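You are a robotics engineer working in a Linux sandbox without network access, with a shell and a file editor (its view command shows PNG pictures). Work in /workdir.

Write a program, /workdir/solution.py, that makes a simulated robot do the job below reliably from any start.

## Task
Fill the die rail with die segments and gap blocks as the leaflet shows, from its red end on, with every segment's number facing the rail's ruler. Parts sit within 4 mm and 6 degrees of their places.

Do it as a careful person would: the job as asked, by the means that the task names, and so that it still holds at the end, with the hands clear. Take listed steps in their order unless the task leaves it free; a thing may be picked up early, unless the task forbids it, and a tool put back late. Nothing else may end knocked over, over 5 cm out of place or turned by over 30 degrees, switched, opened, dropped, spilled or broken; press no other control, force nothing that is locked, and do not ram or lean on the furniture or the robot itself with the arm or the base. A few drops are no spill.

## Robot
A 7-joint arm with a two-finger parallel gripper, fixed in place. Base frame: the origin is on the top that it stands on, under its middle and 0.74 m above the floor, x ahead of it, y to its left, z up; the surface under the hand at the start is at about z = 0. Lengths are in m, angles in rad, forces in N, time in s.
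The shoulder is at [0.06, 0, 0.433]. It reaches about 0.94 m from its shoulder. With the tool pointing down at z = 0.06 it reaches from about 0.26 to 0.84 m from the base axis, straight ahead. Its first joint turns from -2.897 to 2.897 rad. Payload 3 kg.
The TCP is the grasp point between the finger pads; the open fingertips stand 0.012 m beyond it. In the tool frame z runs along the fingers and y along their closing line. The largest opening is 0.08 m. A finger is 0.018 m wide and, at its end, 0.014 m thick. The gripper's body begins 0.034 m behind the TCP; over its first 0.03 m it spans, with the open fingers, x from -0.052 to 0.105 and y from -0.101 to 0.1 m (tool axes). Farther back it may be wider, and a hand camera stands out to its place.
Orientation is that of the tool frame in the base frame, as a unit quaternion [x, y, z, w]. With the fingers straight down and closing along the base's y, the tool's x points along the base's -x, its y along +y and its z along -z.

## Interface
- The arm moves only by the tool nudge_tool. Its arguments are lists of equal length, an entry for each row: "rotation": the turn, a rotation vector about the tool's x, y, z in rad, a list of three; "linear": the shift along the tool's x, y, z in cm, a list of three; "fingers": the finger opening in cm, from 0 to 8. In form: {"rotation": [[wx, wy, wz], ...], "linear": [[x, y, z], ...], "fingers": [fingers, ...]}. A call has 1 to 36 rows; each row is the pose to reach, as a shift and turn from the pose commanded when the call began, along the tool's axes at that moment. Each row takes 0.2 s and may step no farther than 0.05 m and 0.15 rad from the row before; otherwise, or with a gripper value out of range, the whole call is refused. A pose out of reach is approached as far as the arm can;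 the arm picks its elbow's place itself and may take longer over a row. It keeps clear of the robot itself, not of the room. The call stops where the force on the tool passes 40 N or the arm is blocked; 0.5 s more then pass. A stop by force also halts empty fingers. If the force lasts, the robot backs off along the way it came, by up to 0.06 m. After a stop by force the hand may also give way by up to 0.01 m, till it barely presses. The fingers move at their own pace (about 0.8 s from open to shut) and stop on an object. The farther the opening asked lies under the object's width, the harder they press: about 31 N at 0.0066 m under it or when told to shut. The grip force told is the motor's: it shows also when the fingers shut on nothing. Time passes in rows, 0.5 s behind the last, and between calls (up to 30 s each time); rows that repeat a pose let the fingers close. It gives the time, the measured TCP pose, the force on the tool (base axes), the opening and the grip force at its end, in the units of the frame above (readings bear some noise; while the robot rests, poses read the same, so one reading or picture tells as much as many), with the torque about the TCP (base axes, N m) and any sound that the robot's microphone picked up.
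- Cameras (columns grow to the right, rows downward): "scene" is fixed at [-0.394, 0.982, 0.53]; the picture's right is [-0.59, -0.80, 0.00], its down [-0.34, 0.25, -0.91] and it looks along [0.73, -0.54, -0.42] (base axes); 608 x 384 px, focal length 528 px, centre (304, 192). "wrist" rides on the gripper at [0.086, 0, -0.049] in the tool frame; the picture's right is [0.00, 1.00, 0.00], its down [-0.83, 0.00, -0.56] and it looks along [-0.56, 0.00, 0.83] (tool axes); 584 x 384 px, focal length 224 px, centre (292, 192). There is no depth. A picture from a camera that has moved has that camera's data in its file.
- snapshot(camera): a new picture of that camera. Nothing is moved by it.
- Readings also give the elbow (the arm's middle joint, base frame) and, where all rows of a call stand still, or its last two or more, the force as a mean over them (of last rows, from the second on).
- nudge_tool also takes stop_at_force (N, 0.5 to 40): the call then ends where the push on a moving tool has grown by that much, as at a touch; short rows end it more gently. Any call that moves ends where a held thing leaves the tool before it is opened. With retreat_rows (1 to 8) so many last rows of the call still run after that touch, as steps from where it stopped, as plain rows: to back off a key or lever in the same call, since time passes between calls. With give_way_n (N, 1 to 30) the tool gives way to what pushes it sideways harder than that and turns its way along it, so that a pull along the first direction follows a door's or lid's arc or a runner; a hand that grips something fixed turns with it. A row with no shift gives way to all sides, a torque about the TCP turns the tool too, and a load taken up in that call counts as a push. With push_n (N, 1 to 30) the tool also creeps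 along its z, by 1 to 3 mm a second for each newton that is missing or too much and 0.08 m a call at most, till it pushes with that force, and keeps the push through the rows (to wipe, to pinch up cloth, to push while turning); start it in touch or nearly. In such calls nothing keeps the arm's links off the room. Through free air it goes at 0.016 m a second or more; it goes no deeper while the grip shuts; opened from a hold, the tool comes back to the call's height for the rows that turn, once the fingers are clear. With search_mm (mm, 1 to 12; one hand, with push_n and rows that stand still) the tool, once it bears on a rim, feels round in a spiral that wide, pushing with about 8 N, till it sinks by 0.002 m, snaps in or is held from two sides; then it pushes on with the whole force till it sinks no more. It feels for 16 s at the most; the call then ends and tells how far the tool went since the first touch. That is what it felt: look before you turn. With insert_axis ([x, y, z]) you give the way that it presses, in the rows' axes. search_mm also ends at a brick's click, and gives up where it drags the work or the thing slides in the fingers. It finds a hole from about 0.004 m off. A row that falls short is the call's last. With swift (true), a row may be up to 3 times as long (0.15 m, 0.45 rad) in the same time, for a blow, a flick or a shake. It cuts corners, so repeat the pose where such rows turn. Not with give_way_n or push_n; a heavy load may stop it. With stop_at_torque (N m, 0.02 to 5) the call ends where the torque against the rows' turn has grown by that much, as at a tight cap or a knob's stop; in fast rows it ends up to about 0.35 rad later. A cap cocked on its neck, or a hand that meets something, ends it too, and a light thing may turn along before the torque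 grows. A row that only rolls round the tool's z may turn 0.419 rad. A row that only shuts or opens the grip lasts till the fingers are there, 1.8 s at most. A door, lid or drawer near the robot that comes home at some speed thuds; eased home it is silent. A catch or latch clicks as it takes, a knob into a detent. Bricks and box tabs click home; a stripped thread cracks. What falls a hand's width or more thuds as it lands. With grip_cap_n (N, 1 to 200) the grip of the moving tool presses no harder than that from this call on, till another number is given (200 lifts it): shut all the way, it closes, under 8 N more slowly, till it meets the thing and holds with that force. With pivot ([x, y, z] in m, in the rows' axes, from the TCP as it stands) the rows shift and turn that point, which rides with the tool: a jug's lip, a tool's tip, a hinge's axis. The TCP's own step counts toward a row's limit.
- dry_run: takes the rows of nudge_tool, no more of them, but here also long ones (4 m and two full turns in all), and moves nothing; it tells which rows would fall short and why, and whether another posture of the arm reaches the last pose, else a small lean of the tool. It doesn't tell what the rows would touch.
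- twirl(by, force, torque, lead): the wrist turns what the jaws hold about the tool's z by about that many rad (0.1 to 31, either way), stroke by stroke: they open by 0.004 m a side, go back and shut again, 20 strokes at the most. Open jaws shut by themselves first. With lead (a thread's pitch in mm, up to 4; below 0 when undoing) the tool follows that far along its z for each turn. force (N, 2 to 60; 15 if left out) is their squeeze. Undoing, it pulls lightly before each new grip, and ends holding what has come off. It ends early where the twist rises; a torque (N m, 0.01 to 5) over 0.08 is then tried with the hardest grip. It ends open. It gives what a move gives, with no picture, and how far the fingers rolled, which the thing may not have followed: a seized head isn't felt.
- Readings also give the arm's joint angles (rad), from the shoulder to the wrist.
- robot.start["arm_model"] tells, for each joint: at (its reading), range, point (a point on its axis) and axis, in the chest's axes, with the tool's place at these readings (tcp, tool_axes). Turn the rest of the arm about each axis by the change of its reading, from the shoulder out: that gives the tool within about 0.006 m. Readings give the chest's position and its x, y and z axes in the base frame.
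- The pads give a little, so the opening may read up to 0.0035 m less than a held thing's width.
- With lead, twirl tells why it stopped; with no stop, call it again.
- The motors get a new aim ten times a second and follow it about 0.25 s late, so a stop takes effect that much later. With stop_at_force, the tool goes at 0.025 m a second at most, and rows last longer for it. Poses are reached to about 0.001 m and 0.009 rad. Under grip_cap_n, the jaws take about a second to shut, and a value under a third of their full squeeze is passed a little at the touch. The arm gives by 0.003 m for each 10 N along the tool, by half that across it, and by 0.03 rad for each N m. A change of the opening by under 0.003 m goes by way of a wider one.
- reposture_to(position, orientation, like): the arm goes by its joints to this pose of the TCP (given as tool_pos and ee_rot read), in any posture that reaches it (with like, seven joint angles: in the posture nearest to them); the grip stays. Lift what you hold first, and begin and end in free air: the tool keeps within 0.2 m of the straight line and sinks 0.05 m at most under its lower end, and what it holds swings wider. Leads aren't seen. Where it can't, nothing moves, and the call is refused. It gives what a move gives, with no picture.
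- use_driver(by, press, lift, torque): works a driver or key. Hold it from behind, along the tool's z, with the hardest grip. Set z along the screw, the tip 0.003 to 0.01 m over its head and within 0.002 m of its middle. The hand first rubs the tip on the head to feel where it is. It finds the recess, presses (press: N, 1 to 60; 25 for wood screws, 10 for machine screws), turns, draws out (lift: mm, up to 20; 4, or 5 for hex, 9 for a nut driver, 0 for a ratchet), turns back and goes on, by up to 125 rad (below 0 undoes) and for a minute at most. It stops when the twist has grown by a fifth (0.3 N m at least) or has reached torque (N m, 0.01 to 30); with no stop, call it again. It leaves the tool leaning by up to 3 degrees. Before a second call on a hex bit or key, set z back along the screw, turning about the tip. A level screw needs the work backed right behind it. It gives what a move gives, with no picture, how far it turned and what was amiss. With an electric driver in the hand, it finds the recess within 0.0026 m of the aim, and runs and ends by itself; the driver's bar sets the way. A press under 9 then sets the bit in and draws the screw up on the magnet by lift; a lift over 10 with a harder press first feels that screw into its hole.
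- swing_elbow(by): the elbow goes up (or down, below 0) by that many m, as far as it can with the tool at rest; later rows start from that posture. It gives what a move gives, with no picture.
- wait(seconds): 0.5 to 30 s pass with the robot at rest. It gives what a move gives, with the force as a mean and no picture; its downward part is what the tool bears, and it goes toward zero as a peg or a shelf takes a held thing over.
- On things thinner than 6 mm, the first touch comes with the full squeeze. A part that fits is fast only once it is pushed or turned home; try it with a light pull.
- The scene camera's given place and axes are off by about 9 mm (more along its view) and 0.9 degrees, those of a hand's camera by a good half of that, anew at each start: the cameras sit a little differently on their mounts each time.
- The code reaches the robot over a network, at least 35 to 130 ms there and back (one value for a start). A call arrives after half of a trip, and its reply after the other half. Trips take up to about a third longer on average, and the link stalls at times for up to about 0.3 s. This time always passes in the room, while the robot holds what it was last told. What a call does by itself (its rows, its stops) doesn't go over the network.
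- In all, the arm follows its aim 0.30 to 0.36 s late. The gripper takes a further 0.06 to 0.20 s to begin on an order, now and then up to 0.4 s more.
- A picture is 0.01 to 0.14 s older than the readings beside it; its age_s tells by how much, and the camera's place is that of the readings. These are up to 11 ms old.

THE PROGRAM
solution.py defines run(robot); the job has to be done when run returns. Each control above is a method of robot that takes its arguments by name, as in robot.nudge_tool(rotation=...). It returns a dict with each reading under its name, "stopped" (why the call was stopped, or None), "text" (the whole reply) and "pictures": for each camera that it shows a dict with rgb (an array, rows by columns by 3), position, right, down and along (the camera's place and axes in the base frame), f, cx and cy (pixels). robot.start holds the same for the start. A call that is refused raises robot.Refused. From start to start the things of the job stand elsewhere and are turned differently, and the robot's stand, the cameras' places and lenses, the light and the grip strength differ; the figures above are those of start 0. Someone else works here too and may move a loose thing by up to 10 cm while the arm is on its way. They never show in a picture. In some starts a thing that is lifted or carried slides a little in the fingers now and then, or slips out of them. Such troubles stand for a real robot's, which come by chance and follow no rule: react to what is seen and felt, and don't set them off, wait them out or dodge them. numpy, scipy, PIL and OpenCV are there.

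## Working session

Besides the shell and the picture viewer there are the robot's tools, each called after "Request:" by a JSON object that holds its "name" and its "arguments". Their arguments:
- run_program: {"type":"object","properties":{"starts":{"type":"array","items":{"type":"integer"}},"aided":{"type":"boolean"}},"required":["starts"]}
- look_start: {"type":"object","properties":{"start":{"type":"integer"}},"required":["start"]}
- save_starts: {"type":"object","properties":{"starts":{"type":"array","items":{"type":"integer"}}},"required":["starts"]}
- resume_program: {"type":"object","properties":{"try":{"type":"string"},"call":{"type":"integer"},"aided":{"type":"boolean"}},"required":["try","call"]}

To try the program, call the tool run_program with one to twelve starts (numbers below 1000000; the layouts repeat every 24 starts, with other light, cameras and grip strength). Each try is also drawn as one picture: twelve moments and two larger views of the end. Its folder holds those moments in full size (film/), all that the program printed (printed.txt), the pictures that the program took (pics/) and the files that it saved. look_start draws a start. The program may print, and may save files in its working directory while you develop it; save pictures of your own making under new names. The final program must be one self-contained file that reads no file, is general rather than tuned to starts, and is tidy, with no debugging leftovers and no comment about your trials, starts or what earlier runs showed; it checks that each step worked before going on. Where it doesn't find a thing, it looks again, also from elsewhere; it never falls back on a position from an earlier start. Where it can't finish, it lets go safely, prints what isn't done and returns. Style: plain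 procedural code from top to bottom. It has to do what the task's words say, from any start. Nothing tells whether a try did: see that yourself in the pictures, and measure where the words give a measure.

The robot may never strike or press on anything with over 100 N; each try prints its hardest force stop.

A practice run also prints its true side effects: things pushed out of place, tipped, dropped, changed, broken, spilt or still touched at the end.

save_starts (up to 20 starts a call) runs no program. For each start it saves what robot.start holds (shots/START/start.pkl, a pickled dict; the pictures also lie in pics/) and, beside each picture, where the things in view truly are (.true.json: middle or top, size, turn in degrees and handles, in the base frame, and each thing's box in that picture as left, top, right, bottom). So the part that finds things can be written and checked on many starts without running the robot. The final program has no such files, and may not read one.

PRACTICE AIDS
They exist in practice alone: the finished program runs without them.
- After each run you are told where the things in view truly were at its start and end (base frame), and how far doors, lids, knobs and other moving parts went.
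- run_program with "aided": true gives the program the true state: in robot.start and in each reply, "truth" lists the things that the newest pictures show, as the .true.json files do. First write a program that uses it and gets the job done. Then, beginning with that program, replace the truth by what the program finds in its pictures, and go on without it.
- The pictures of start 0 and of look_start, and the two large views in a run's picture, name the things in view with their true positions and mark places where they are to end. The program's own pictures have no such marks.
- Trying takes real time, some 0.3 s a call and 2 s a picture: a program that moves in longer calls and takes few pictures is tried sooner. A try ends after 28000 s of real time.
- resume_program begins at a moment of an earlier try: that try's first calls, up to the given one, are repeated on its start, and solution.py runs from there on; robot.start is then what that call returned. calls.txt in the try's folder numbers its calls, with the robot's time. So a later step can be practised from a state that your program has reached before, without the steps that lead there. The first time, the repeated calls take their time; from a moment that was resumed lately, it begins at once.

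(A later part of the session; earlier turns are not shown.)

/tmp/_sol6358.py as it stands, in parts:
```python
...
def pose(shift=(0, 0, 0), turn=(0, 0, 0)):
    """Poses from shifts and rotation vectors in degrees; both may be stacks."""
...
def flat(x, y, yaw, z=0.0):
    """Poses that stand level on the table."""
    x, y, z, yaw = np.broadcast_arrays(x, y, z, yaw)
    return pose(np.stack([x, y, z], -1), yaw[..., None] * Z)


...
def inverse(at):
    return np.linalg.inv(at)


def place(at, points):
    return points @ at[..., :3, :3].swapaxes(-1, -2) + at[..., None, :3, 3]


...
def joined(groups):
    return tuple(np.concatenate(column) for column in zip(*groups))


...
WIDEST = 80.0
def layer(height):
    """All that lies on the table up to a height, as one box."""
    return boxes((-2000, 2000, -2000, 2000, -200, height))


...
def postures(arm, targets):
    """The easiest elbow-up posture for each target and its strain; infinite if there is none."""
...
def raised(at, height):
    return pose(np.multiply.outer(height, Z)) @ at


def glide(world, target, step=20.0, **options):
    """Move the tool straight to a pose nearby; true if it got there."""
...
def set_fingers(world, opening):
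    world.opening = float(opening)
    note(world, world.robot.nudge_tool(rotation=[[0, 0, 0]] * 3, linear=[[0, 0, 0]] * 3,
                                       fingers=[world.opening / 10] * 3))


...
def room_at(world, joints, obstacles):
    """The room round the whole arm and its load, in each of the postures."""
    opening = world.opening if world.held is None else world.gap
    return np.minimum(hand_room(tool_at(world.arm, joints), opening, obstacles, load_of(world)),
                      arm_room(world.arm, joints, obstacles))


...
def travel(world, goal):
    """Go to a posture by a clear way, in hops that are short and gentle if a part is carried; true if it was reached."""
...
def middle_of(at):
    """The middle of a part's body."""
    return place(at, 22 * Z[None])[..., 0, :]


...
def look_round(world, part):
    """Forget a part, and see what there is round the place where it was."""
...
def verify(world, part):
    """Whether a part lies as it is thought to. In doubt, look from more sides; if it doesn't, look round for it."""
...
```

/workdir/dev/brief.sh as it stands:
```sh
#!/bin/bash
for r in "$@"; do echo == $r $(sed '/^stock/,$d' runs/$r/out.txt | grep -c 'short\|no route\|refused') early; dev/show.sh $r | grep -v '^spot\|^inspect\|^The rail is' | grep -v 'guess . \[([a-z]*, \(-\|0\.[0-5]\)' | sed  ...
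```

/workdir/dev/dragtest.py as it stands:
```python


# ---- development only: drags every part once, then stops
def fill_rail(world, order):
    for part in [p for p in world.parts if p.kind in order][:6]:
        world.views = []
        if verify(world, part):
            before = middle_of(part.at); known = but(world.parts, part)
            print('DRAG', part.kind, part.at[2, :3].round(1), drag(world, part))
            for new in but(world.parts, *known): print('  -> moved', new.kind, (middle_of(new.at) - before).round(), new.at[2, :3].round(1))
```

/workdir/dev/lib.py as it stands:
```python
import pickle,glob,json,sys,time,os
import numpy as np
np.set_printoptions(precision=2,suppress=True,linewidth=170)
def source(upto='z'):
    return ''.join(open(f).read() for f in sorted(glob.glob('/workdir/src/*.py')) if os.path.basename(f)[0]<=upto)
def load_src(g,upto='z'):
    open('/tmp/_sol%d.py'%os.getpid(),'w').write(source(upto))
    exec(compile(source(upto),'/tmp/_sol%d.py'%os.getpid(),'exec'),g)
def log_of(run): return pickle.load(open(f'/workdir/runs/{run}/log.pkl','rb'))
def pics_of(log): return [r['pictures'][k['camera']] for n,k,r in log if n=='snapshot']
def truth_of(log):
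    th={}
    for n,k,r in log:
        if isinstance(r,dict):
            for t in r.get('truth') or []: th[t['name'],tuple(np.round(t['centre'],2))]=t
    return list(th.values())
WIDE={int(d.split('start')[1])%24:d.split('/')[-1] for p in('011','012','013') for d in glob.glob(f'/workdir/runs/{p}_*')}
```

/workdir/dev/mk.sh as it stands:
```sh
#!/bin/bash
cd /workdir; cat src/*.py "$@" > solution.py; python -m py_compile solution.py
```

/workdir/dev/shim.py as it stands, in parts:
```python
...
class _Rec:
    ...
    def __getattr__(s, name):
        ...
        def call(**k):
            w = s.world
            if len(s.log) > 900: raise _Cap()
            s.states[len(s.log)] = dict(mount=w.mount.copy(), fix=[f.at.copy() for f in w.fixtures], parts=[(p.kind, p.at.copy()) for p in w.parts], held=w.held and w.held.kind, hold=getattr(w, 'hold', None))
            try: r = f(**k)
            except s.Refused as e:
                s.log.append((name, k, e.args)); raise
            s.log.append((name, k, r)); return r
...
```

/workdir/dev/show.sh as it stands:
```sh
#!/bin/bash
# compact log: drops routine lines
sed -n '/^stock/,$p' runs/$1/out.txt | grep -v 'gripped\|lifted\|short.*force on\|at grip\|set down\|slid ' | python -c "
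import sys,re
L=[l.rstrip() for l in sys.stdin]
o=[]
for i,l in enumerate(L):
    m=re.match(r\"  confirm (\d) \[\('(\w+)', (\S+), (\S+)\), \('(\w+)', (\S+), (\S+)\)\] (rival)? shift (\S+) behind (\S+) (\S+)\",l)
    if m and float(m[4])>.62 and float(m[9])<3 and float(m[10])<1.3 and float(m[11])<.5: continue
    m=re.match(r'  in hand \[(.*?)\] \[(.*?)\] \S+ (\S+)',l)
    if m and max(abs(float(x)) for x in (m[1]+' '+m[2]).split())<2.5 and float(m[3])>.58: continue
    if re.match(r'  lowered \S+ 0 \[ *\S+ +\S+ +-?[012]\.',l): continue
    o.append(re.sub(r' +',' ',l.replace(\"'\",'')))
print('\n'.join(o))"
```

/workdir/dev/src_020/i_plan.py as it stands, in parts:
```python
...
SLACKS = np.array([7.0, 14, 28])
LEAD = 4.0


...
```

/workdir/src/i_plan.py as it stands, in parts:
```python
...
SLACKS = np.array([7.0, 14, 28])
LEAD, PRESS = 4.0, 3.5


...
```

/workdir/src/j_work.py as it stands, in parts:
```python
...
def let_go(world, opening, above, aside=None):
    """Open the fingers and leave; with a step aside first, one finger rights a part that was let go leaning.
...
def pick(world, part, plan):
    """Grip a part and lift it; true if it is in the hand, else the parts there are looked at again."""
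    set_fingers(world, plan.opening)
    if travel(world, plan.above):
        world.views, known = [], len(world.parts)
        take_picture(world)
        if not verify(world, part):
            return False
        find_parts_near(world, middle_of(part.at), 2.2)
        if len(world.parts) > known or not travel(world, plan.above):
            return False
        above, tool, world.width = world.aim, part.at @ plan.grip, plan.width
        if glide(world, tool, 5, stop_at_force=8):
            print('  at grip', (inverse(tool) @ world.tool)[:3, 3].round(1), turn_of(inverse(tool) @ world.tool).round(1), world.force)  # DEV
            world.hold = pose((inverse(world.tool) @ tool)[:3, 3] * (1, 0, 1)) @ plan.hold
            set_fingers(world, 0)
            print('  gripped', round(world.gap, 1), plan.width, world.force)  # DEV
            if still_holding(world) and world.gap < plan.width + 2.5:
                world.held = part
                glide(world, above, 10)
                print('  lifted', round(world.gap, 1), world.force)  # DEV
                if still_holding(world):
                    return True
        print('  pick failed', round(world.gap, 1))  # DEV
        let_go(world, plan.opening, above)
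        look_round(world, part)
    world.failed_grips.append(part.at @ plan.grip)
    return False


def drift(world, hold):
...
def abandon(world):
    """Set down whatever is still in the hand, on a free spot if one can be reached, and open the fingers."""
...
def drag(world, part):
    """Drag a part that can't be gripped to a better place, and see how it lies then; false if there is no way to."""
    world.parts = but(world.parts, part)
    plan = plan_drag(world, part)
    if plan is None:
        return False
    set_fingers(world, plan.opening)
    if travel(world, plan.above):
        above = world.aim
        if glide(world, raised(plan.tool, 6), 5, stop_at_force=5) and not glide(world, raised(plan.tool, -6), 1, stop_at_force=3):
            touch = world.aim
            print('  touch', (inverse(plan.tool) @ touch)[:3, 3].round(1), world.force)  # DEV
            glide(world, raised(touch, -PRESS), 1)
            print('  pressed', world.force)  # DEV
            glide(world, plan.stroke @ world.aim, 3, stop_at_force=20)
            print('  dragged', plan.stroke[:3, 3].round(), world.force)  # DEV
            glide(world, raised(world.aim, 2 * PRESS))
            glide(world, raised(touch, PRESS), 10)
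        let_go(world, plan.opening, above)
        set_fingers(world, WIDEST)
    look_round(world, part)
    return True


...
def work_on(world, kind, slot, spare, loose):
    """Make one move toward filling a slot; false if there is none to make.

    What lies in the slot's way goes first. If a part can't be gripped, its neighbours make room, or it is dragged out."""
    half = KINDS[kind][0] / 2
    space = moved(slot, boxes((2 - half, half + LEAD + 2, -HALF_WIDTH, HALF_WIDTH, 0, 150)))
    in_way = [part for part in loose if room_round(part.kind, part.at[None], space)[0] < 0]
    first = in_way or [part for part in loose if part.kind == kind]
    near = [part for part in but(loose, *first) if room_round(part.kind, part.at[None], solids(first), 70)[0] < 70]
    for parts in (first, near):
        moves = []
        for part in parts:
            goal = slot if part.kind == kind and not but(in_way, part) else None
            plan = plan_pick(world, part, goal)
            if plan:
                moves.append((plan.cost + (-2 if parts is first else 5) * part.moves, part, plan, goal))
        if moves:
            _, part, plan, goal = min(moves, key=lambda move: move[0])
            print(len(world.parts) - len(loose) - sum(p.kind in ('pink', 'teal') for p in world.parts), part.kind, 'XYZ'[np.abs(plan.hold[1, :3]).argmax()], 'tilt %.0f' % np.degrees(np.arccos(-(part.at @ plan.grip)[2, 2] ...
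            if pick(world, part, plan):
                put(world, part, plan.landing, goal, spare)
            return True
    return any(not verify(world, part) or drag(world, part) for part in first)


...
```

```bash
cd /workdir; for r in 021_start153 021_start159; do echo $r; sed -n '/^stock/,$p' runs/$r/out.txt | grep 'DRAG\|short\|touch\|dragged' | cut -c1-150; done; python - <<'EOF'
import sys;sys.path.insert(0,'dev')
from lib import *
for r in ('021_start153','021_start159'):
    L=log_of(r)
    for i,(n,k,x) in enumerate(L):
        if isinstance(x,dict) and x.get('stopped') and n!='start' and (not k.get('stop_at_force') or k['stop_at_force']>10):
            print(r,i,n,x['stopped'])
            for j in range(i-4,i+2):
                n2,k2,x2=L[j];print('   ',j,n2,k2.get('linear',[0])[-1] if 'linear' in k2 else '',k2.get('stop_at_force'),x2.get('tool_pos'),x2.get('contact_force'),x2.get('finger_gap'))
EOF
```

```text
021_start153
    short 6.3 stopped in row 9: the force on the tool changed by as much as was asked; the commanded pos call 83
  touch [ 0.2  0.1 -0.3] [-0.5 -0.2  0.5]
  dragged [ 0. 30.  0.] [-1.  -2.8  8.5]
DRAG purple [0. 0. 1.] True
    short 6.2 stopped in row 9: the force on the tool changed by as much as was asked; the commanded pos call 108
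  touch [ 0.1  0.1 -0.2] [0.9 0.6 0.2]
    short 20.1 stopped in row 6: the force on the tool passed its limit at 40 N (the readings are from af call 110
  dragged [15. 26.  0.] [0.7 0.6 0.2]
DRAG black [0. 0. 1.] True
DRAG red [0. 0. 1.] True
    short 6.2 stopped in row 9: the force on the tool changed by as much as was asked; the commanded pos call 157
  touch [-0.1  0.3 -0.2] [ 0.5 -0.5  0.1]
  dragged [ 0. 30.  0.] [ 0.2 -2.7 10.1]
DRAG gap [0. 0. 1.] True
    short 6.2 stopped in row 10: the force on the tool changed by as much as was asked; the commanded po call 188
  touch [-0.6 -0.1 -0. ] [-0.1  0.2  0.8]
  dragged [ 26. -15.  -0.] [-1.6  0.9  6.1]
DRAG gap [0. 0. 1.] True
    short 6.1 stopped in row 9: the force on the tool changed by as much as was asked; the commanded pos call 214
  touch [-0.1 -0.1 -0.2] [ 0.  -0.6  0.6]
    short 6.2 stopped in row 11: the force on the tool changed by as much as was asked; the commanded po call 216
  dragged [ 15. -26.  -0.] [ 0.7 -0.1  0.6]
DRAG green [ 0. -1.  0.] True
021_start159
    short 6.5 stopped in row 9: the force on the tool changed by as much as was asked; the commanded pos call 74
  touch [-0.5 -0.1 -0.5] [0.1 0.1 0.3]
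    short 25.6 stopped in row 4: the force on the tool passed its limit at 40 N (the readings are from af call 76
  dragged [-30.   0.   0.] [-2.8 -1.9  1.6]
DRAG black [0. 0. 1.] True
    short 6.2 stopped in row 9: the force on the tool changed by as much as was asked; the commanded pos call 98
  touch [-0.1  0.5 -0.2] [ 1.   0.2 -0.8]
  dragged [-26. -15.   0.] [1.  1.2 6.7]
DRAG gap [0. 0. 1.] True
    short 6.4 stopped in row 9: the force on the tool changed by as much as was asked; the commanded pos call 124
  touch [-0.1 -1.  -0.3] [0.  0.8 0.6]
  dragged [-26. -15.   0.] [2.8 1.  4.4]
DRAG white [ 0. -1.  0.] True
    short 6.2 stopped in row 9: the force on the tool changed by as much as was asked; the commanded pos call 156
  touch [-0.4 -0.6 -0.3] [ 0.   0.2 -0.5]
    short 22.8 stopped in row 4: the force on the tool passed its limit at 40 N (the readings are from af call 158
  dragged [30. -0. -0.] [-0.1 -0.1  0.6]
DRAG red [0. 0. 1.] True
    short 6.2 stopped in row 10: the force on the tool changed by as much as was asked; the commanded po call 185
  touch [-0.7  0.5 -0.1] [0.3 0.5 0.7]
  dragged [-30.   0.   0.] [4.1 0.8 6.7]
DRAG blue [ 0. -1.  0.] True
    short 6.1 stopped in row 9: the force on the tool changed by as much as was asked; the commanded pos call 213
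  touch [-0.3 -0.3 -0.1] [-0.1  1.   0.8]
  dragged [ 26. -15.   0.] [2.8 0.3 7.2]
DRAG orange [0. 0. 1.] True
021_start153 110 nudge_tool stopped in row 6: the force on the tool passed its limit at 40 N (the readings are from after the stop); the commanded pose is now the measured one
    106 reposture_to  None [0.2841, 0.3746, 0.0941] [-0.9, 0.0, -0.5] 0.0001
    107 nudge_tool [5.297806637827307e-12, -5.053379936725833e-12, 3.3999999999999866] 5 [0.2836, 0.3752, 0.0599] [0.1, 0.1, -1.0] 0.0001
    108 nudge_tool [-5.684341886080802e-15, 0.0, 1.2000000000000006] 3 [0.2835, 0.3747, 0.0542] [0.9, 0.6, 0.2] 0.0001
    109 nudge_tool [-9.091226966688737e-05, 0.0006937305500230196, 0.34999930067484897] None [0.2835, 0.3746, 0.0541] [-1.1, -1.8, 8.1] 0.0001
    110 nudge_tool [-2.121202905967226, 2.121432443789098, -0.004755854835823215] 20 [0.2893, 0.3832, 0.0543] [0.7, 0.6, 0.2] 0.0001
    111 nudge_tool [0.001568291218103468, -0.001207346406090437, -0.6999972019782021] None [0.2892, 0.3832, 0.061] [0.4, -0.7, -0.7] 0.0001
021_start153 216 nudge_tool stopped in row 11: the force on the tool changed by as much as was asked; the commanded pose now lies on the row's line, as far along as the tool got
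    212 reposture_to  None [0.2126, 0.102, 0.0925] [1.0, 0.7, -0.5] 0.0002
    213 nudge_tool [-2.7577164465912545, -4.1886494273057906e-12, 2.7577164466637982] 5 [0.2124, 0.1015, 0.052] [-0.4, 0.0, 0.1] 0.0002
    214 nudge_tool [-0.8485281374238554, 3.552713678800501e-16, 0.848528137423861] 3 [0.2126, 0.1019, 0.0469] [0.0, -0.6, 0.6] 0.0002
    215 nudge_tool [-0.24632422625164735, 0.001111723787327179, 0.24864259416227696] None [0.2128, 0.1019, 0.0467] [-4.3, 2.6, 12.5] 0.0002
    216 nudge_tool [-0.0027479231692808526, -2.999979691396578, 0.010691123718785889] 20 [0.2257, 0.0807, 0.0468] [0.7, -0.1, 0.6] 0.0002
    217 nudge_tool [0.49478870729749075, -0.0014140904513354259, -0.495158697266919] None [0.2246, 0.0807, 0.0546] [-0.4, 0.8, -0.4] 0.0002
021_start159 76 nudge_tool stopped in row 4: the force on the tool passed its limit at 40 N (the readings are from after the stop); the commanded pose is now the measured one
    72 reposture_to  None [0.4032, 0.232, 0.0941] [0.0, -0.2, -0.8] 0.0
    73 nudge_tool [2.1755319767891024e-11, 1.513569714006735e-10, 3.4000000000000723] 5 [0.4032, 0.2315, 0.0593] [-0.2, -0.2, -0.2] 0.0
    74 nudge_tool [-2.831068712794149e-16, 0.0, 1.2] 3 [0.4035, 0.2315, 0.0545] [0.1, 0.1, 0.3] 0.0
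    75 nudge_tool [-0.00025525521025633325, 0.000955983212099909, 0.34999860134131355] None [0.4035, 0.2316, 0.0544] [-1.2, -4.0, 11.8] 0.0
    76 nudge_tool [1.5017565257341112, -2.597048378659281, 0.008188792234455632] 20 [0.3985, 0.2317, 0.0563] [-2.8, -1.9, 1.6] 0.0
    77 nudge_tool [-0.0014014532034713589, -0.0024224720044003336, -0.6999944053764338] None [0.3991, 0.2332, 0.0615] [-0.2, -0.1, 0.6] 0.0
021_start159 158 nudge_tool stopped in row 4: the force on the tool passed its limit at 40 N (the readings are from after the stop); the commanded pose is now the measured one
    154 reposture_to  None [0.2774, 0.2179, 0.0957] [0.4, 1.0, 0.3] 0.0001
    155 nudge_tool [-0.8799847533658636, -9.166001291305292e-12, 3.2841478093781773] 5 [0.2772, 0.2181, 0.0624] [0.3, 0.0, -0.5] 0.0001
    156 nudge_tool [-0.31058285412302666, 2.842170943040401e-15, 1.1591109915468791] 3 [0.2775, 0.2182, 0.0561] [0.0, 0.2, -0.5] 0.0001
    157 nudge_tool [-0.0898326395378433, 0.0012488318749483084, 0.3382728740124037] None [0.2773, 0.2184, 0.0561] [-1.8, -2.0, 13.6] 0.0001
    158 nudge_tool [-2.053256951932576, -2.1202106220799855, -0.5374409803501351] 20 [0.2851, 0.2186, 0.0566] [-0.1, -0.1, 0.6] 0.0001
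    159 nudge_tool [0.17791335106984435, -0.0017440564208868637, -0.6770109288470139] None [0.2833, 0.2178, 0.0635] [0.4, 0.0, -0.5] 0.0001
```

```bash
cd /workdir; python - <<'EOF'
p='src/j_work.py';s=open(p).read()
a=s.index("            glide(world, raised(touch, -PRESS), 1)");b=s.index("        let_go(world, plan.opening, above)\n        set_fingers(world, WIDEST)")
s=s[:a]+'''            glide(world, touch, push_n=7, insert_axis=(-touch[2, :3]).tolist())
            print('  pressed', world.force)  # DEV
            glide(world, plan.stroke @ touch, 2, push_n=7, insert_axis=(-touch[2, :3]).tolist())
            print('  dragged', plan.stroke[:3, 3].round(), (world.tool - touch)[:3, 3].round(), world.force)  # DEV
            glide(world, raised(world.aim, touch[2, 3] + 6 - min(world.aim[2, 3], world.tool[2, 3])))
            glide(world, raised(touch, 6), 10, stop_at_force=8)
'''+s[b:]
open(p,'w').write(s)
p='src/i_plan.py';s=open(p).read()
s=s.replace("LEAD, PRESS = 4.0, 3.5\n","LEAD = 4.0\n")
open(p,'w').write(s)
EOF
dev/mk.sh dev/shim.py dev/dragtest.py
```

```text
(no output)
```

Request:
{"name": "run_program", "arguments": {"starts": [153,159], "aided": true}}

```text
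start 153: the program ran to its end; ended at 594 s after 236 calls; force stops 1, the hardest at 40 N; side effects: none; picture: runs/022_start153/film.png
truly, at the start (base frame, m): red die segment middle [0.343, 0.65, 0.021], turned 153.0 degrees; white die segment middle [0.212, 0.334, 0.021], turned 56.0 degrees; gap block middle [0.133, 0.791, 0.015], turned -103.0 degrees; blue die segment middle [0.209, 0.164, 0.016], turned 118.0 degrees; orange die segment middle [0.35, 0.4, 0.021], turned 33.0 degrees; green die segment middle [0.206, 0.098, 0.016], turned 114.0 degrees; gap block middle [0.353, 0.095, 0.015], turned -148.0 degrees; purple die segment middle [0.085, 0.581, 0.021], turned -169.0 degrees; black die segment middle [0.283, 0.374, 0.021], turned 62.0 degrees; leaflet middle [0.502, 0.291, 0.133], turned -87.0 degrees; pink die segment middle [0.28, 0.64, 0.03], turned -90.0 degrees
truly, at the end (base frame, m): red die segment middle [0.371, 0.678, 0.016], turned 151.0 degrees; white die segment middle [0.212, 0.334, 0.021], turned 56.0 degrees; gap block middle [0.158, 0.784, 0.015], turned -103.0 degrees; blue die segment middle [0.207, 0.173, 0.016], turned 119.0 degrees; orange die segment middle [0.35, 0.4, 0.021], turned 33.0 degrees; green die segment middle [0.206, 0.098, 0.016], turned 114.0 degrees; gap block middle [0.353, 0.125, 0.015], turned -148.0 degrees; purple die segment middle [0.084, 0.61, 0.021], turned -169.0 degrees; black die segment middle [0.291, 0.389, 0.021], turned 62.0 degrees; leaflet middle [0.502, 0.291, 0.133], turned -87.0 degrees; pink die segment middle [0.28, 0.64, 0.03], turned -90.0 degrees
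-> moved blue [-2. 10.  0.] [ 0. -1.  0.]
The rail is filled: red, white, gap, blue, orange, green, gap, purple, black
real 622 s, cpu 165 s, calls 237

start 159: the program ran to its end; ended at 550 s after 220 calls; force stops 0; side effects: none; picture: runs/022_start159/film.png
truly, at the start (base frame, m): red die segment middle [0.274, 0.216, 0.021], turned -157.0 degrees; white die segment middle [0.684, 0.353, 0.016], turned 0.0 degrees; gap block middle [0.425, 0.342, 0.015], turned -133.0 degrees; blue die segment middle [0.351, 0.348, 0.016], turned -35.0 degrees; orange die segment middle [0.208, 0.358, 0.021], turned 171.0 degrees; green die segment middle [0.536, 0.226, 0.021], turned 42.0 degrees; gap block middle [0.77, 0.206, 0.015], turned 15.0 degrees; purple die segment middle [0.476, 0.331, 0.021], turned 177.0 degrees; black die segment middle [0.403, 0.232, 0.021], turned 38.0 degrees; leaflet middle [0.357, 0.509, 0.133], turned 4.0 degrees; pink die segment middle [0.16, 0.28, 0.03], turned 0.0 degrees
truly, at the end (base frame, m): red die segment middle [0.284, 0.218, 0.021], turned -154.0 degrees; white die segment middle [0.659, 0.338, 0.016], turned 0.0 degrees; gap block middle [0.404, 0.297, 0.015], turned -134.0 degrees; blue die segment middle [0.38, 0.348, 0.016], turned -34.0 degrees; orange die segment middle [0.208, 0.358, 0.021], turned 171.0 degrees; green die segment middle [0.536, 0.226, 0.021], turned 42.0 degrees; gap block middle [0.744, 0.191, 0.015], turned 15.0 degrees; purple die segment middle [0.476, 0.331, 0.021], turned 177.0 degrees; black die segment middle [0.377, 0.233, 0.021], turned 36.0 degrees; leaflet middle [0.357, 0.509, 0.133], turned 4.0 degrees; pink die segment middle [0.16, 0.28,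 0.03], turned 0.0 degrees
-> moved blue [29.  0.  0.] [ 0. -1.  0.]
The rail is filled: red, white, gap, blue, orange, green, gap, purple, black
real 583 s, cpu 165 s, calls 221
```

```bash
cd /workdir; for r in runs/022_*; do echo $r; sed -n '/^stock/,$p' $r/out.txt | grep 'DRAG\|moved\|pressed\|dragged\|Trace\|Error\|limit\|Not' | cut -c1-120; done
```

```text
runs/022_start153
  pressed [ 1.4  -1.65  7.14]
  dragged [ 0. 30.  0.] [-0. 29.  0.] [ 0.  -3.2  5.5]
DRAG purple [0. 0. 1.] True
  -> moved purple [-0. 28.  0.] [0. 0. 1.]
  pressed [-1.31 -2.89  6.78]
  dragged [26. 15.  0.] [26. 17. -3.] [-1.2  2.4  5.1]
DRAG red [0. 0. 1.] True
  -> moved red [28. 29. -6.] [0. 1. 0.]
  pressed [-0.44  0.13  7.33]
  dragged [ 0. 30.  0.] [ 1. 30.  0.] [-0.2 -2.5  9.1]
DRAG gap [0. 0. 1.] True
  -> moved gap [ 0. 30.  0.] [0. 0. 1.]
  pressed [-0.37 -3.34  8.32]
    short 12.5 stopped in row 11: the force on the tool passed its limit at 40 N (the readings are from a call 164
  dragged [15. 26.  0.] [ 8. 16. -0.] [0.6 0.7 1. ]
DRAG black [0. 0. 1.] True
  -> moved black [ 8. 14.  0.] [0. 0. 1.]
  pressed [-0.3  -0.9   5.11]
  dragged [ 26. -15.  -0.] [ 24. -13.  -1.] [-2.   1.4  7.4]
DRAG gap [0. 0. 1.] True
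  -> moved gap [25. -7. -0.] [0. 0. 1.]
  pressed [-0.68 -0.89  8.28]
  dragged [ 0. 30.  0.] [ 0. 30. -5.] [ 0.3 -0.4  8.4]
DRAG blue [ 0. -1.  0.] True
  -> moved blue [-2. 10.  0.] [ 0. -1.  0.]
runs/022_start159
DRAG gap [0. 0. 1.] True
  -> moved gap [-22. -45.   0.] [0. 0. 1.]
  pressed [-2.03 -1.55  6.57]
  dragged [-30.   0.   0.] [-28.   1.   0.] [ 2.8 -0.3  8.7]
DRAG black [0. 0. 1.] True
  -> moved black [-26.   0.  -0.] [0. 0. 1.]
  pressed [-2.   -1.23  5.94]
  dragged [-26. -15.   0.] [-24. -13.   0.] [3.5 1.8 7.1]
DRAG white [ 0. -1.  0.] True
  -> moved white [-25. -15.   0.] [ 0. -1.  0.]
  pressed [-1.31 -1.08  7.61]
  dragged [30. -0. -0.] [30. -0.  2.] [-3.5 -1.4  8.8]
DRAG red [0. 0. 1.] True
  -> moved red [10.  2.  0.] [0. 0. 1.]
  pressed [-1.76 -0.01  6.33]
  dragged [-26. -15.   0.] [-25. -14.  -0.] [1.8 0.9 5.9]
DRAG gap [0. 0. 1.] True
  -> moved gap [-26. -15.   0.] [0. 0. 1.]
  pressed [-0.36 -0.77  7.  ]
  dragged [30. -0. -0.] [29.  0.  0.] [-3.5 -1.   9. ]
DRAG blue [ 0. -1.  0.] True
  -> moved blue [29.  0.  0.] [ 0. -1.  0.]
```

```bash
cd /workdir; python - <<'EOF'
p='src/j_work.py';s=open(p).read()
a=s.index("        if glide(world, raised(plan.tool, 6), 5");b=s.index("    look_round(world, part)\n    return True\n\n\ndef settled")
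s=s[:a]+'''        print('  DRAG', part.kind, plan.opening, plan.stroke[:3, 3].round(), 'call', len(world.robot.log))  # DEV
        if glide(world, raised(plan.tool, 6), 5, stop_at_force=5) \\
                and not glide(world, raised(plan.tool, -6), 1, stop_at_force=3):
            touch = world.aim
            for target in (touch, plan.stroke @ touch):
                glide(world, target, 2, push_n=7, insert_axis=(-touch[2, :3]).tolist())
            print('  dragged', (world.tool - touch)[:3, 3].round(), world.force)  # DEV
            glide(world, raised(world.aim, touch[2, 3] + 6 - min(world.aim[2, 3], world.tool[2, 3])))
            glide(world, raised(touch, 6), 10, stop_at_force=8)
        let_go(world, plan.opening, above)
'''+s[b:]
s=s.replace("any(not verify(world, part) or drag(world, part) for part in first)","any(drag(world, part) for part in first)")
open(p,'w').write(s)
EOF
cat > dev/chaos2.py <<'EOF'


# ---- development only: lets go of parts in tight places on purpose, to practise the recovery
_put = put
def put(world, part, landing, slot, spare):
    if not hasattr(world, 'drops'): world.drops = 0; world.rng = np.random.default_rng(int(abs(world.rail.at[0, 3]) * 1000))
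    rng = world.rng
    if world.drops < 5 and landing.slot is not None and spare < 205 and rng.random() < 0.8:
        for _ in range(30):
            spot = place(world.rail.at, np.array([[rng.uniform(170, 270), rng.uniform(-75, -55), 0] if world.drops % 2 == 0 else [rng.uniform(20, 160), rng.uniform(50, 60), 0]]))[0]
            turn = flat(0, 0, rng.uniform(0, 360)) @ pose(turn=(0, 180 + rng.uniform(-40, 40), 0))
            tool = pose(spot + 110 * Z) @ turn
            joints, effort = postures(world.arm, tool[None])
            if effort[0] < 1 and room_at(world, joints, joined([world.walls, layer(world.floor)]))[0] > 6 and travel(world, joints[0]): break
        world.drops += 1
        print('  CHAOS drop', part.kind, place(inverse(world.rail.at), middle_of(world.tool @ world.hold)[None])[0].round(), 'call', len(world.robot.log))
        set_fingers(world, min(world.width + 10, 80)); world.robot.wait(seconds=0.5); set_fingers(world, 0)
        abandon(world); look_round(world, part); return
    _put(world, part, landing, slot, spare)
EOF
sed -i 's/len(s.log) > 900/len(s.log) > 1200/' dev/shim.py; dev/mk.sh dev/shim.py dev/chaos2.py
```

```text
(no output)
```

Request:
{"name": "run_program", "arguments": {"starts": [150,153,156,157], "aided": true}}

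```text
start 150: the program ran to its end; ended at 1460 s after 597 calls; force stops 0; side effects: none; picture: runs/023_start150/film.png
truly, at the start (base frame, m): red die segment middle [0.177, 0.418, 0.021], turned 35.0 degrees; white die segment middle [0.179, 0.354, 0.021], turned -11.0 degrees; gap block middle [0.316, 0.402, 0.015], turned 78.0 degrees; blue die segment middle [0.339, 0.061, 0.021], turned -150.0 degrees; orange die segment middle [0.299, 0.68, 0.021], turned -3.0 degrees; green die segment middle [0.284, -0.031, 0.021], turned -51.0 degrees; gap block middle [0.309, 0.123, 0.015], turned -33.0 degrees; purple die segment middle [0.055, 0.663, 0.021], turned 7.0 degrees; black die segment middle [0.174, 0.516, 0.021], turned 138.0 degrees; pink die segment middle [0.23, 0.64, 0.03], turned -90.0 degrees
truly, at the end (base frame, m): red die segment middle [0.115, 0.509, 0.043], turned -90.0 degrees; white die segment middle [0.115, 0.474, 0.043], turned -90.0 degrees; gap block middle [0.115, 0.451, 0.037], turned 90.0 degrees; blue die segment middle [0.115, 0.419, 0.043], turned -90.0 degrees; orange die segment middle [0.115, 0.391, 0.043], turned -90.0 degrees; green die segment middle [0.115, 0.369, 0.043], turned -90.0 degrees; gap block middle [0.115, 0.341, 0.037], turned -90.0 degrees; purple die segment middle [0.115, 0.316, 0.043], turned -90.0 degrees; black die segment middle [0.115, 0.286, 0.043], turned -90.0 degrees; pink die segment middle [0.23, 0.64, 0.03], turned -90.0 degrees
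confirm 3 [('black', 4.0, 0.76), ('black', 4.1, 0.76)]  shift 0.2 behind 0.2 -4.2
The rail is filled: red, white, gap, blue, orange, green, gap, purple, black
real 2039 s, cpu 338 s, calls 598

start 153: the program ran to its end; ended at 1659 s after 674 calls; force stops 0; side effects: none; picture: runs/023_start153/film.png
truly, at the start (base frame, m): red die segment middle [0.343, 0.65, 0.021], turned 153.0 degrees; white die segment middle [0.212, 0.334, 0.021], turned 56.0 degrees; gap block middle [0.133, 0.791, 0.015], turned -103.0 degrees; blue die segment middle [0.209, 0.164, 0.016], turned 118.0 degrees; orange die segment middle [0.35, 0.4, 0.021], turned 33.0 degrees; green die segment middle [0.206, 0.098, 0.016], turned 114.0 degrees; gap block middle [0.353, 0.095, 0.015], turned -148.0 degrees; purple die segment middle [0.085, 0.581, 0.021], turned -169.0 degrees; black die segment middle [0.283, 0.374, 0.021], turned 62.0 degrees; leaflet middle [0.502, 0.291, 0.133], turned -87.0 degrees; pink die segment middle [0.28, 0.64, 0.03], turned -90.0 degrees
truly, at the end (base frame, m): red die segment middle [0.165, 0.509, 0.043], turned -90.0 degrees; white die segment middle [0.165, 0.474, 0.043], turned -90.0 degrees; gap block middle [0.165, 0.341, 0.037], turned 90.0 degrees; blue die segment middle [0.165, 0.419, 0.043], turned -90.0 degrees; orange die segment middle [0.165, 0.391, 0.043], turned -90.0 degrees; green die segment middle [0.165, 0.369, 0.043], turned -90.0 degrees; gap block middle [0.165, 0.451, 0.037], turned 90.0 degrees; purple die segment middle [0.165, 0.316, 0.043], turned -90.0 degrees; black die segment middle [0.165, 0.286, 0.043], turned -90.0 degrees; leaflet middle [0.502, 0.291, 0.133], turned -87.0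 degrees; pink die segment middle [0.28, 0.64, 0.03], turned -90.0 degrees
confirm 3 [('black', 3.2, 0.74), ('black', 3.2, 0.74)]  shift 0.1 behind 0.0 -3.4
The rail is filled: red, white, gap, blue, orange, green, gap, purple, black
real 2228 s, cpu 383 s, calls 675

start 156: the program ran to its end; ended at 1159 s after 506 calls; force stops 0; side effects: none; picture: runs/023_start156/film.png
truly, at the start (base frame, m): red die segment middle [0.441, 0.618, 0.021], turned -32.0 degrees; white die segment middle [0.422, 0.013, 0.021], turned 97.0 degrees; gap block middle [0.161, 0.608, 0.015], turned -91.0 degrees; blue die segment middle [0.338, 0.338, 0.021], turned 66.0 degrees; orange die segment middle [0.379, 0.461, 0.021], turned 98.0 degrees; green die segment middle [0.401, 0.162, 0.021], turned 81.0 degrees; gap block middle [0.275, -0.072, 0.015], turned 144.0 degrees; purple die segment middle [0.284, 0.343, 0.021], turned -166.0 degrees; black die segment middle [0.411, -0.055, 0.016], turned -93.0 degrees; pink die segment middle [0.33, 0.59, 0.03], turned -90.0 degrees; leaflet middle [0.566, 0.31, 0.133], turned -81.0 degrees
truly, at the end (base frame, m): red die segment middle [0.215, 0.459, 0.043], turned -90.0 degrees; white die segment middle [0.215, 0.424, 0.043], turned -90.0 degrees; gap block middle [0.215, 0.402, 0.037], turned -90.0 degrees; blue die segment middle [0.215, 0.369, 0.043], turned -90.0 degrees; orange die segment middle [0.215, 0.342, 0.043], turned -90.0 degrees; green die segment middle [0.215, 0.319, 0.043], turned -90.0 degrees; gap block middle [0.215, 0.292, 0.037], turned -90.0 degrees; purple die segment middle [0.215, 0.267, 0.043], turned -90.0 degrees; black die segment middle [0.215, 0.237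, 0.043], turned -90.0 degrees; pink die segment middle [0.33, 0.59, 0.03], turned -90.0 degrees; leaflet middle [0.566, 0.31, 0.133], turned -81.0 degrees
confirm 2 [('black', 3.4, 0.74), ('black', 3.7, 0.72)]  shift 0.0 behind 0.1 -2.2
The rail is filled: red, white, gap, blue, orange, green, gap, purple, black
real 1667 s, cpu 266 s, calls 507

start 157: the program ran to its end; ended at 1529 s after 629 calls; force stops 0; side effects: none; picture: runs/023_start157/film.png
truly, at the start (base frame, m): red die segment middle [0.156, 0.708, 0.021], turned 82.0 degrees; white die segment middle [0.519, 0.15, 0.021], turned -29.0 degrees; gap block middle [0.235, 0.695, 0.015], turned -148.0 degrees; blue die segment middle [0.39, 0.658, 0.021], turned -114.0 degrees; orange die segment middle [0.142, 0.634, 0.021], turned 78.0 degrees; green die segment middle [0.295, 0.457, 0.021], turned -110.0 degrees; gap block middle [0.403, 0.121, 0.016], turned -71.0 degrees; purple die segment middle [0.401, 0.523, 0.021], turned 67.0 degrees; black die segment middle [0.263, 0.361, 0.021], turned 170.0 degrees
truly, at the end (base frame, m): red die segment middle [0.215, 0.559, 0.043], turned -90.0 degrees; white die segment middle [0.215, 0.524, 0.043], turned -90.0 degrees; gap block middle [0.215, 0.391, 0.037], turned 90.0 degrees; blue die segment middle [0.215, 0.469, 0.043], turned -90.0 degrees; orange die segment middle [0.215, 0.441, 0.043], turned -90.0 degrees; green die segment middle [0.215, 0.419, 0.043], turned -90.0 degrees; gap block middle [0.215, 0.501, 0.037], turned 90.0 degrees; purple die segment middle [0.215, 0.366, 0.043], turned -90.0 degrees; black die segment middle [0.215, 0.336, 0.043], turned -90.0 degrees
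confirm 2 [('black', 3.5, 0.82), ('black', 3.5, 0.82)]  shift 0.7 behind 0.0 -4.0
The rail is filled: red, white, gap, blue, orange, green, gap, purple, black
real 2004 s, cpu 350 s, calls 630
```

```bash
cd /workdir; for r in runs/023_*; do dev/brief.sh $(basename $r) | grep -v 'confirm\|in hand\|guess [34]\|abandon 0\|throat' | sed 's/, (\w*, [^]]*)\]/]/' ; done
```

```text
== 023_start150 0 early
stock 24
0 red Y t0 rail 0 @71 | 1 white Y t0 rail 0 @87 |  CHAOS drop white [200. -58. 103.] call 101
 guess 2 [(white, 6.1, 0.74, 13.6, )] [207. -84. 10.] 0.0
1 white Y t0 mat 0 @119 | 1 white Y t50 mat 0 @139 | 1 white Y t0 rail 0 @155 |  CHAOS drop white [ 92. 53. 102.] call 167
 guess 2 [(white, 6.5, 0.65, 16.1, )] [94. 96. 16.] 0.0
1 white X t0 mat 0 @180 | 1 white X t50 mat 0 @201 | 1 white Y t0 rail 0 @217 |  CHAOS drop white [236. -74. 102.] call 227
 guess 2 [(white, 6.9, 0.76, 15.1, )] [176. -61. 10.] 0.0
1 white Y t30 mat 0 @241 | 1 white Y t0 rail 0 @256 |  CHAOS drop white [ 81. 65. 104.] call 266
 guess 2 [(white, 6.9, 0.58, 15.9, )] [124. 93. 16.] 0.0
2 gap Y t0 rail 0 @343 | 3 blue Y t10 rail 0 @358 |  CHAOS drop blue [197. -62. 101.] call 370
 guess 2 [(blue, 9.8, 0.74, 19.6, )] [243. -76. 16.] 0.0
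8 black Y t0 rail 0 @568 | 
== 023_start153 0 early
stock 25
0 red Y t0 rail 0 @90 | 1 white X t0 mat 0 @111 | 1 white Y t0 rail 0 @128 |  CHAOS drop white [230. -59. 103.] call 136
 guess 2 [(white, 7.3, 0.67, 14.1, )] [192. -73. 10.] 0.0
1 white Y t0 rail 0 @173 |  CHAOS drop white [125. 56. 104.] call 183
 guess 2 [(white, 7.3, 0.71, 14.4, )] [113. 75. 10.] 0.0
1 white Y t30 mat 0 @210 | 1 white Y t0 rail 0 @226 |  CHAOS drop white [268. -68. 107.] call 236
 guess 2 [(white, 7.2, 0.68, 14.0, )] [247. -72. 10.] 0.0
1 white Y t10 mat 0 @253 | 1 white Y t0 mat 0 @273 | 1 white Y t40 rail 6 @286 |  CHAOS drop white [167. 46. 98.] call 296
 guess 2 [(white, 7.4, 0.63, 13.7, )] [179. 57. 10.] 0.0
 guess 5 [(white, 7.4, 0.66, 16.1, )] [179. 57. 10.] 0.0
1 white Y t0 rail 0 @349 |  CHAOS drop white [186. -77. 103.] call 357
 guess 2 [(white, 7.3, 0.76, 14.9, )] [216. -56. 10.] 0.0
 guess 5 [(white, 7.0, 0.71, 14.2, )] [216. -56. 10.] 0.0

== 023_start156 0 early
stock 30
0 red Y t0 rail 0 @77 |  guess 2 [(red, 0.6, 0.33, 1.6, L)] [-12. 161. 36.] 0.8
1 white Y t0 rail 0 @104 |  CHAOS drop white [181. -69. 101.] call 118
 guess 2 [(white, 7.5, 0.81, 15.6, )] [182. -87. 10.] 0.0
1 white Z t10 mat 0 @134 | 1 white Y t30 mat 0 @151 | 1 white Y t0 rail 0 @167 | 2 gap Y t0 rail 0 @185 | 3 blue Y t10 rail 0 @202 |  CHAOS drop blue [43. 52. 97.] call 211
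 guess 2 [(blue, 8.0, 0.84, 16.4, )] [43. 51. 22.] 1.0
3 blue Y t10 rail 0 @220 |  CHAOS drop blue [229. -55. 101.] call 229
 guess 2 [(blue, 6.7, 0.76, 14.3, )] [290. -44. 20.] 0.0
3 blue Y t40 rail 6 @266 |  CHAOS drop blue [ -40. -161. 101.] call 274
 guess 2 [(blue, 8.0, 0.68, 14.8, )] [ -40. -161. 20.] 0.0
3 blue Y t0 rail 0 @299 |  CHAOS drop blue [191. -74. 104.] call 312
 guess 2 [(blue, 8.0, 0.72, 15.2, )] [170. -59. 20.] 0.0
8 black Y t20 rail 0 @480 | 
== 023_start157 0 early
stock 27
0 red Y t0 rail 0 @73 | 1 white Y t0 rail 0 @93 |  CHAOS drop white [241. -69. 103.] call 111
 guess 2 [(white, 7.2, 0.75, 14.7, )] [ 243. -105. 10.] 0.0
1 white Y t0 rail 0 @164 |  short 1.1 stopped in row 10: the held thing left the tool @ 171
 pick failed 0.0
 guess 2 [(white, 7.9, 0.76, 15.5, )] [ 78. -132. 10.] 0.0
1 white Y t30 mat 0 @186 | 1 white Y t0 rail 0 @203 |  CHAOS drop white [ 90. 53. 102.] call 216
 guess 2 [(white, 6.9, 0.81, 15.1, )] [87. 83. 16.] 0.0
1 white Y t0 rail 0 @259 |  CHAOS drop white [248. -71. 104.] call 269
 guess 2 [(white, 6.6, 0.93, 15.9, )] [ 245. -123. 10.] 0.0
1 white Y t0 mat 0 @285 |  short 7.4 the held thing left the tool @ 292
 guess 2 [(white, 7.3, 0.78, 15.0, )] [ 241. -123. 10.] 0.0
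1 white Y t0 mat 0 @303 | 1 white Y t30 mat 0 @319 | 1 white Y t0 rail 0 @335 | 2 gap Y t0 rail 0 @352 |  CHAOS drop gap [148. 60. 103.] call 363
 guess 2 [(gap, 6.1, 0.82, 14.2, )] [168. 63. 13.] 0.0
2 gap X t30 mat 0 @372 | 2 gap Y t0 rail 0 @400 | 3 blue Y t0 rail 0 @416 |  CHAOS drop blue [232. -62. 96.] call 428
 guess 2 [(blue, 10.1, 0.84, 20.2, )] [232. -61. 22.] 1.0
3 blue Y t0 rail 0 @445 | 4 orange Y t0 rail 0 @461 | 5 green Y t0 rail 0 @480 |  short 0.4 stopped in row 10: the held thing left the tool @ 486
 pick failed 0.1
 guess 2 [(green, 7.7, 0.63, 14.0, )] [100. 113. 15.] 0.0
5 green Y t0 rail 0 @514 | 6 gap Y t20 mat 0 @533 | 6 gap Y t30 mat 0 @549 | 6 gap Y t0 rail 0 @565 | 7 purple Y t10 rail 0 @584 | 8 black Y t0 rail 0 @603 | 
```

```bash
cd /workdir; grep -c 'DRAG' runs/023_*/out.txt; grep 'no route\|refused\|restock\|limit\|pick failed\|abandon [1-9]' runs/023_*/out.txt | cut -c1-150; ls runs/023_start150 | head -20; awk 'length>120' src/*.py | grep -v '# DEV' | cut -c1-200; awk 'length>120' src/*.py | grep -v '# DEV' | wc -l
```

```text
runs/023_start150/out.txt:0
runs/023_start153/out.txt:0
runs/023_start156/out.txt:0
runs/023_start157/out.txt:0
runs/023_start157/out.txt:  pick failed 0.0
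runs/023_start157/out.txt:  pick failed 0.1
calls.txt
film
film.png
log.pkl
out.txt
pics
printed.txt
solution.py
states.pkl
    """Go to a posture by a clear way, in hops that are short and gentle if a part is carried; true if it was reached."""
            hops = max(hops, length(np.diff(tool_at(world.arm, np.linspace(world.joints, stop, 9))[:, :3, 3], axis=0)).sum() / 90)
    text = cv2.putText(np.zeros((100, 140), np.uint8), str(KINDS[kind][0]), (10, 80), cv2.FONT_HERSHEY_SIMPLEX, 2.5, 255, 8)
        if (-unit(view.at[:3, 3] - corners[0]) @ part.at[:3, 1] > 0.3 and in_frame(view, project(view, corners)[0]).all()
                         * (in_frame(view, project(view, points)[0]) & unhidden(view.at[:3, 3], points, view.fingers)).all()
        room[left] = np.minimum(room[left], hand_room(pose(shift) @ tools[left], widths[left] + slack, things, enough=6))
            return SimpleNamespace(at=landing.ats[best], above=above, path=tool_at(world.arm, above) @ inverse(tools[best]),
    """The best stroke of a fingertip on top of a part that drags it to where it can be gripped; None if there is none."""
    yaw, tilt, roll, finger = combinations(np.arange(0, 360, 15.0), np.arange(-60, 61, 15.0), (0.0, -15, 15), (0, -1, 1))
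    tools = pose(top, np.outer(along + yaw, Z)) @ pose(turn=np.outer(180 + tilt, Y)) @ pose(turn=np.outer(roll, X)) @ pose(-tips)
                        best = SimpleNamespace(cost=cost, tool=tools[index], stroke=path[-1], opening=opening, above=above)
    What lies in the slot's way goes first. If a part can't be gripped, its neighbours make room, or it is dragged out."""
12
```

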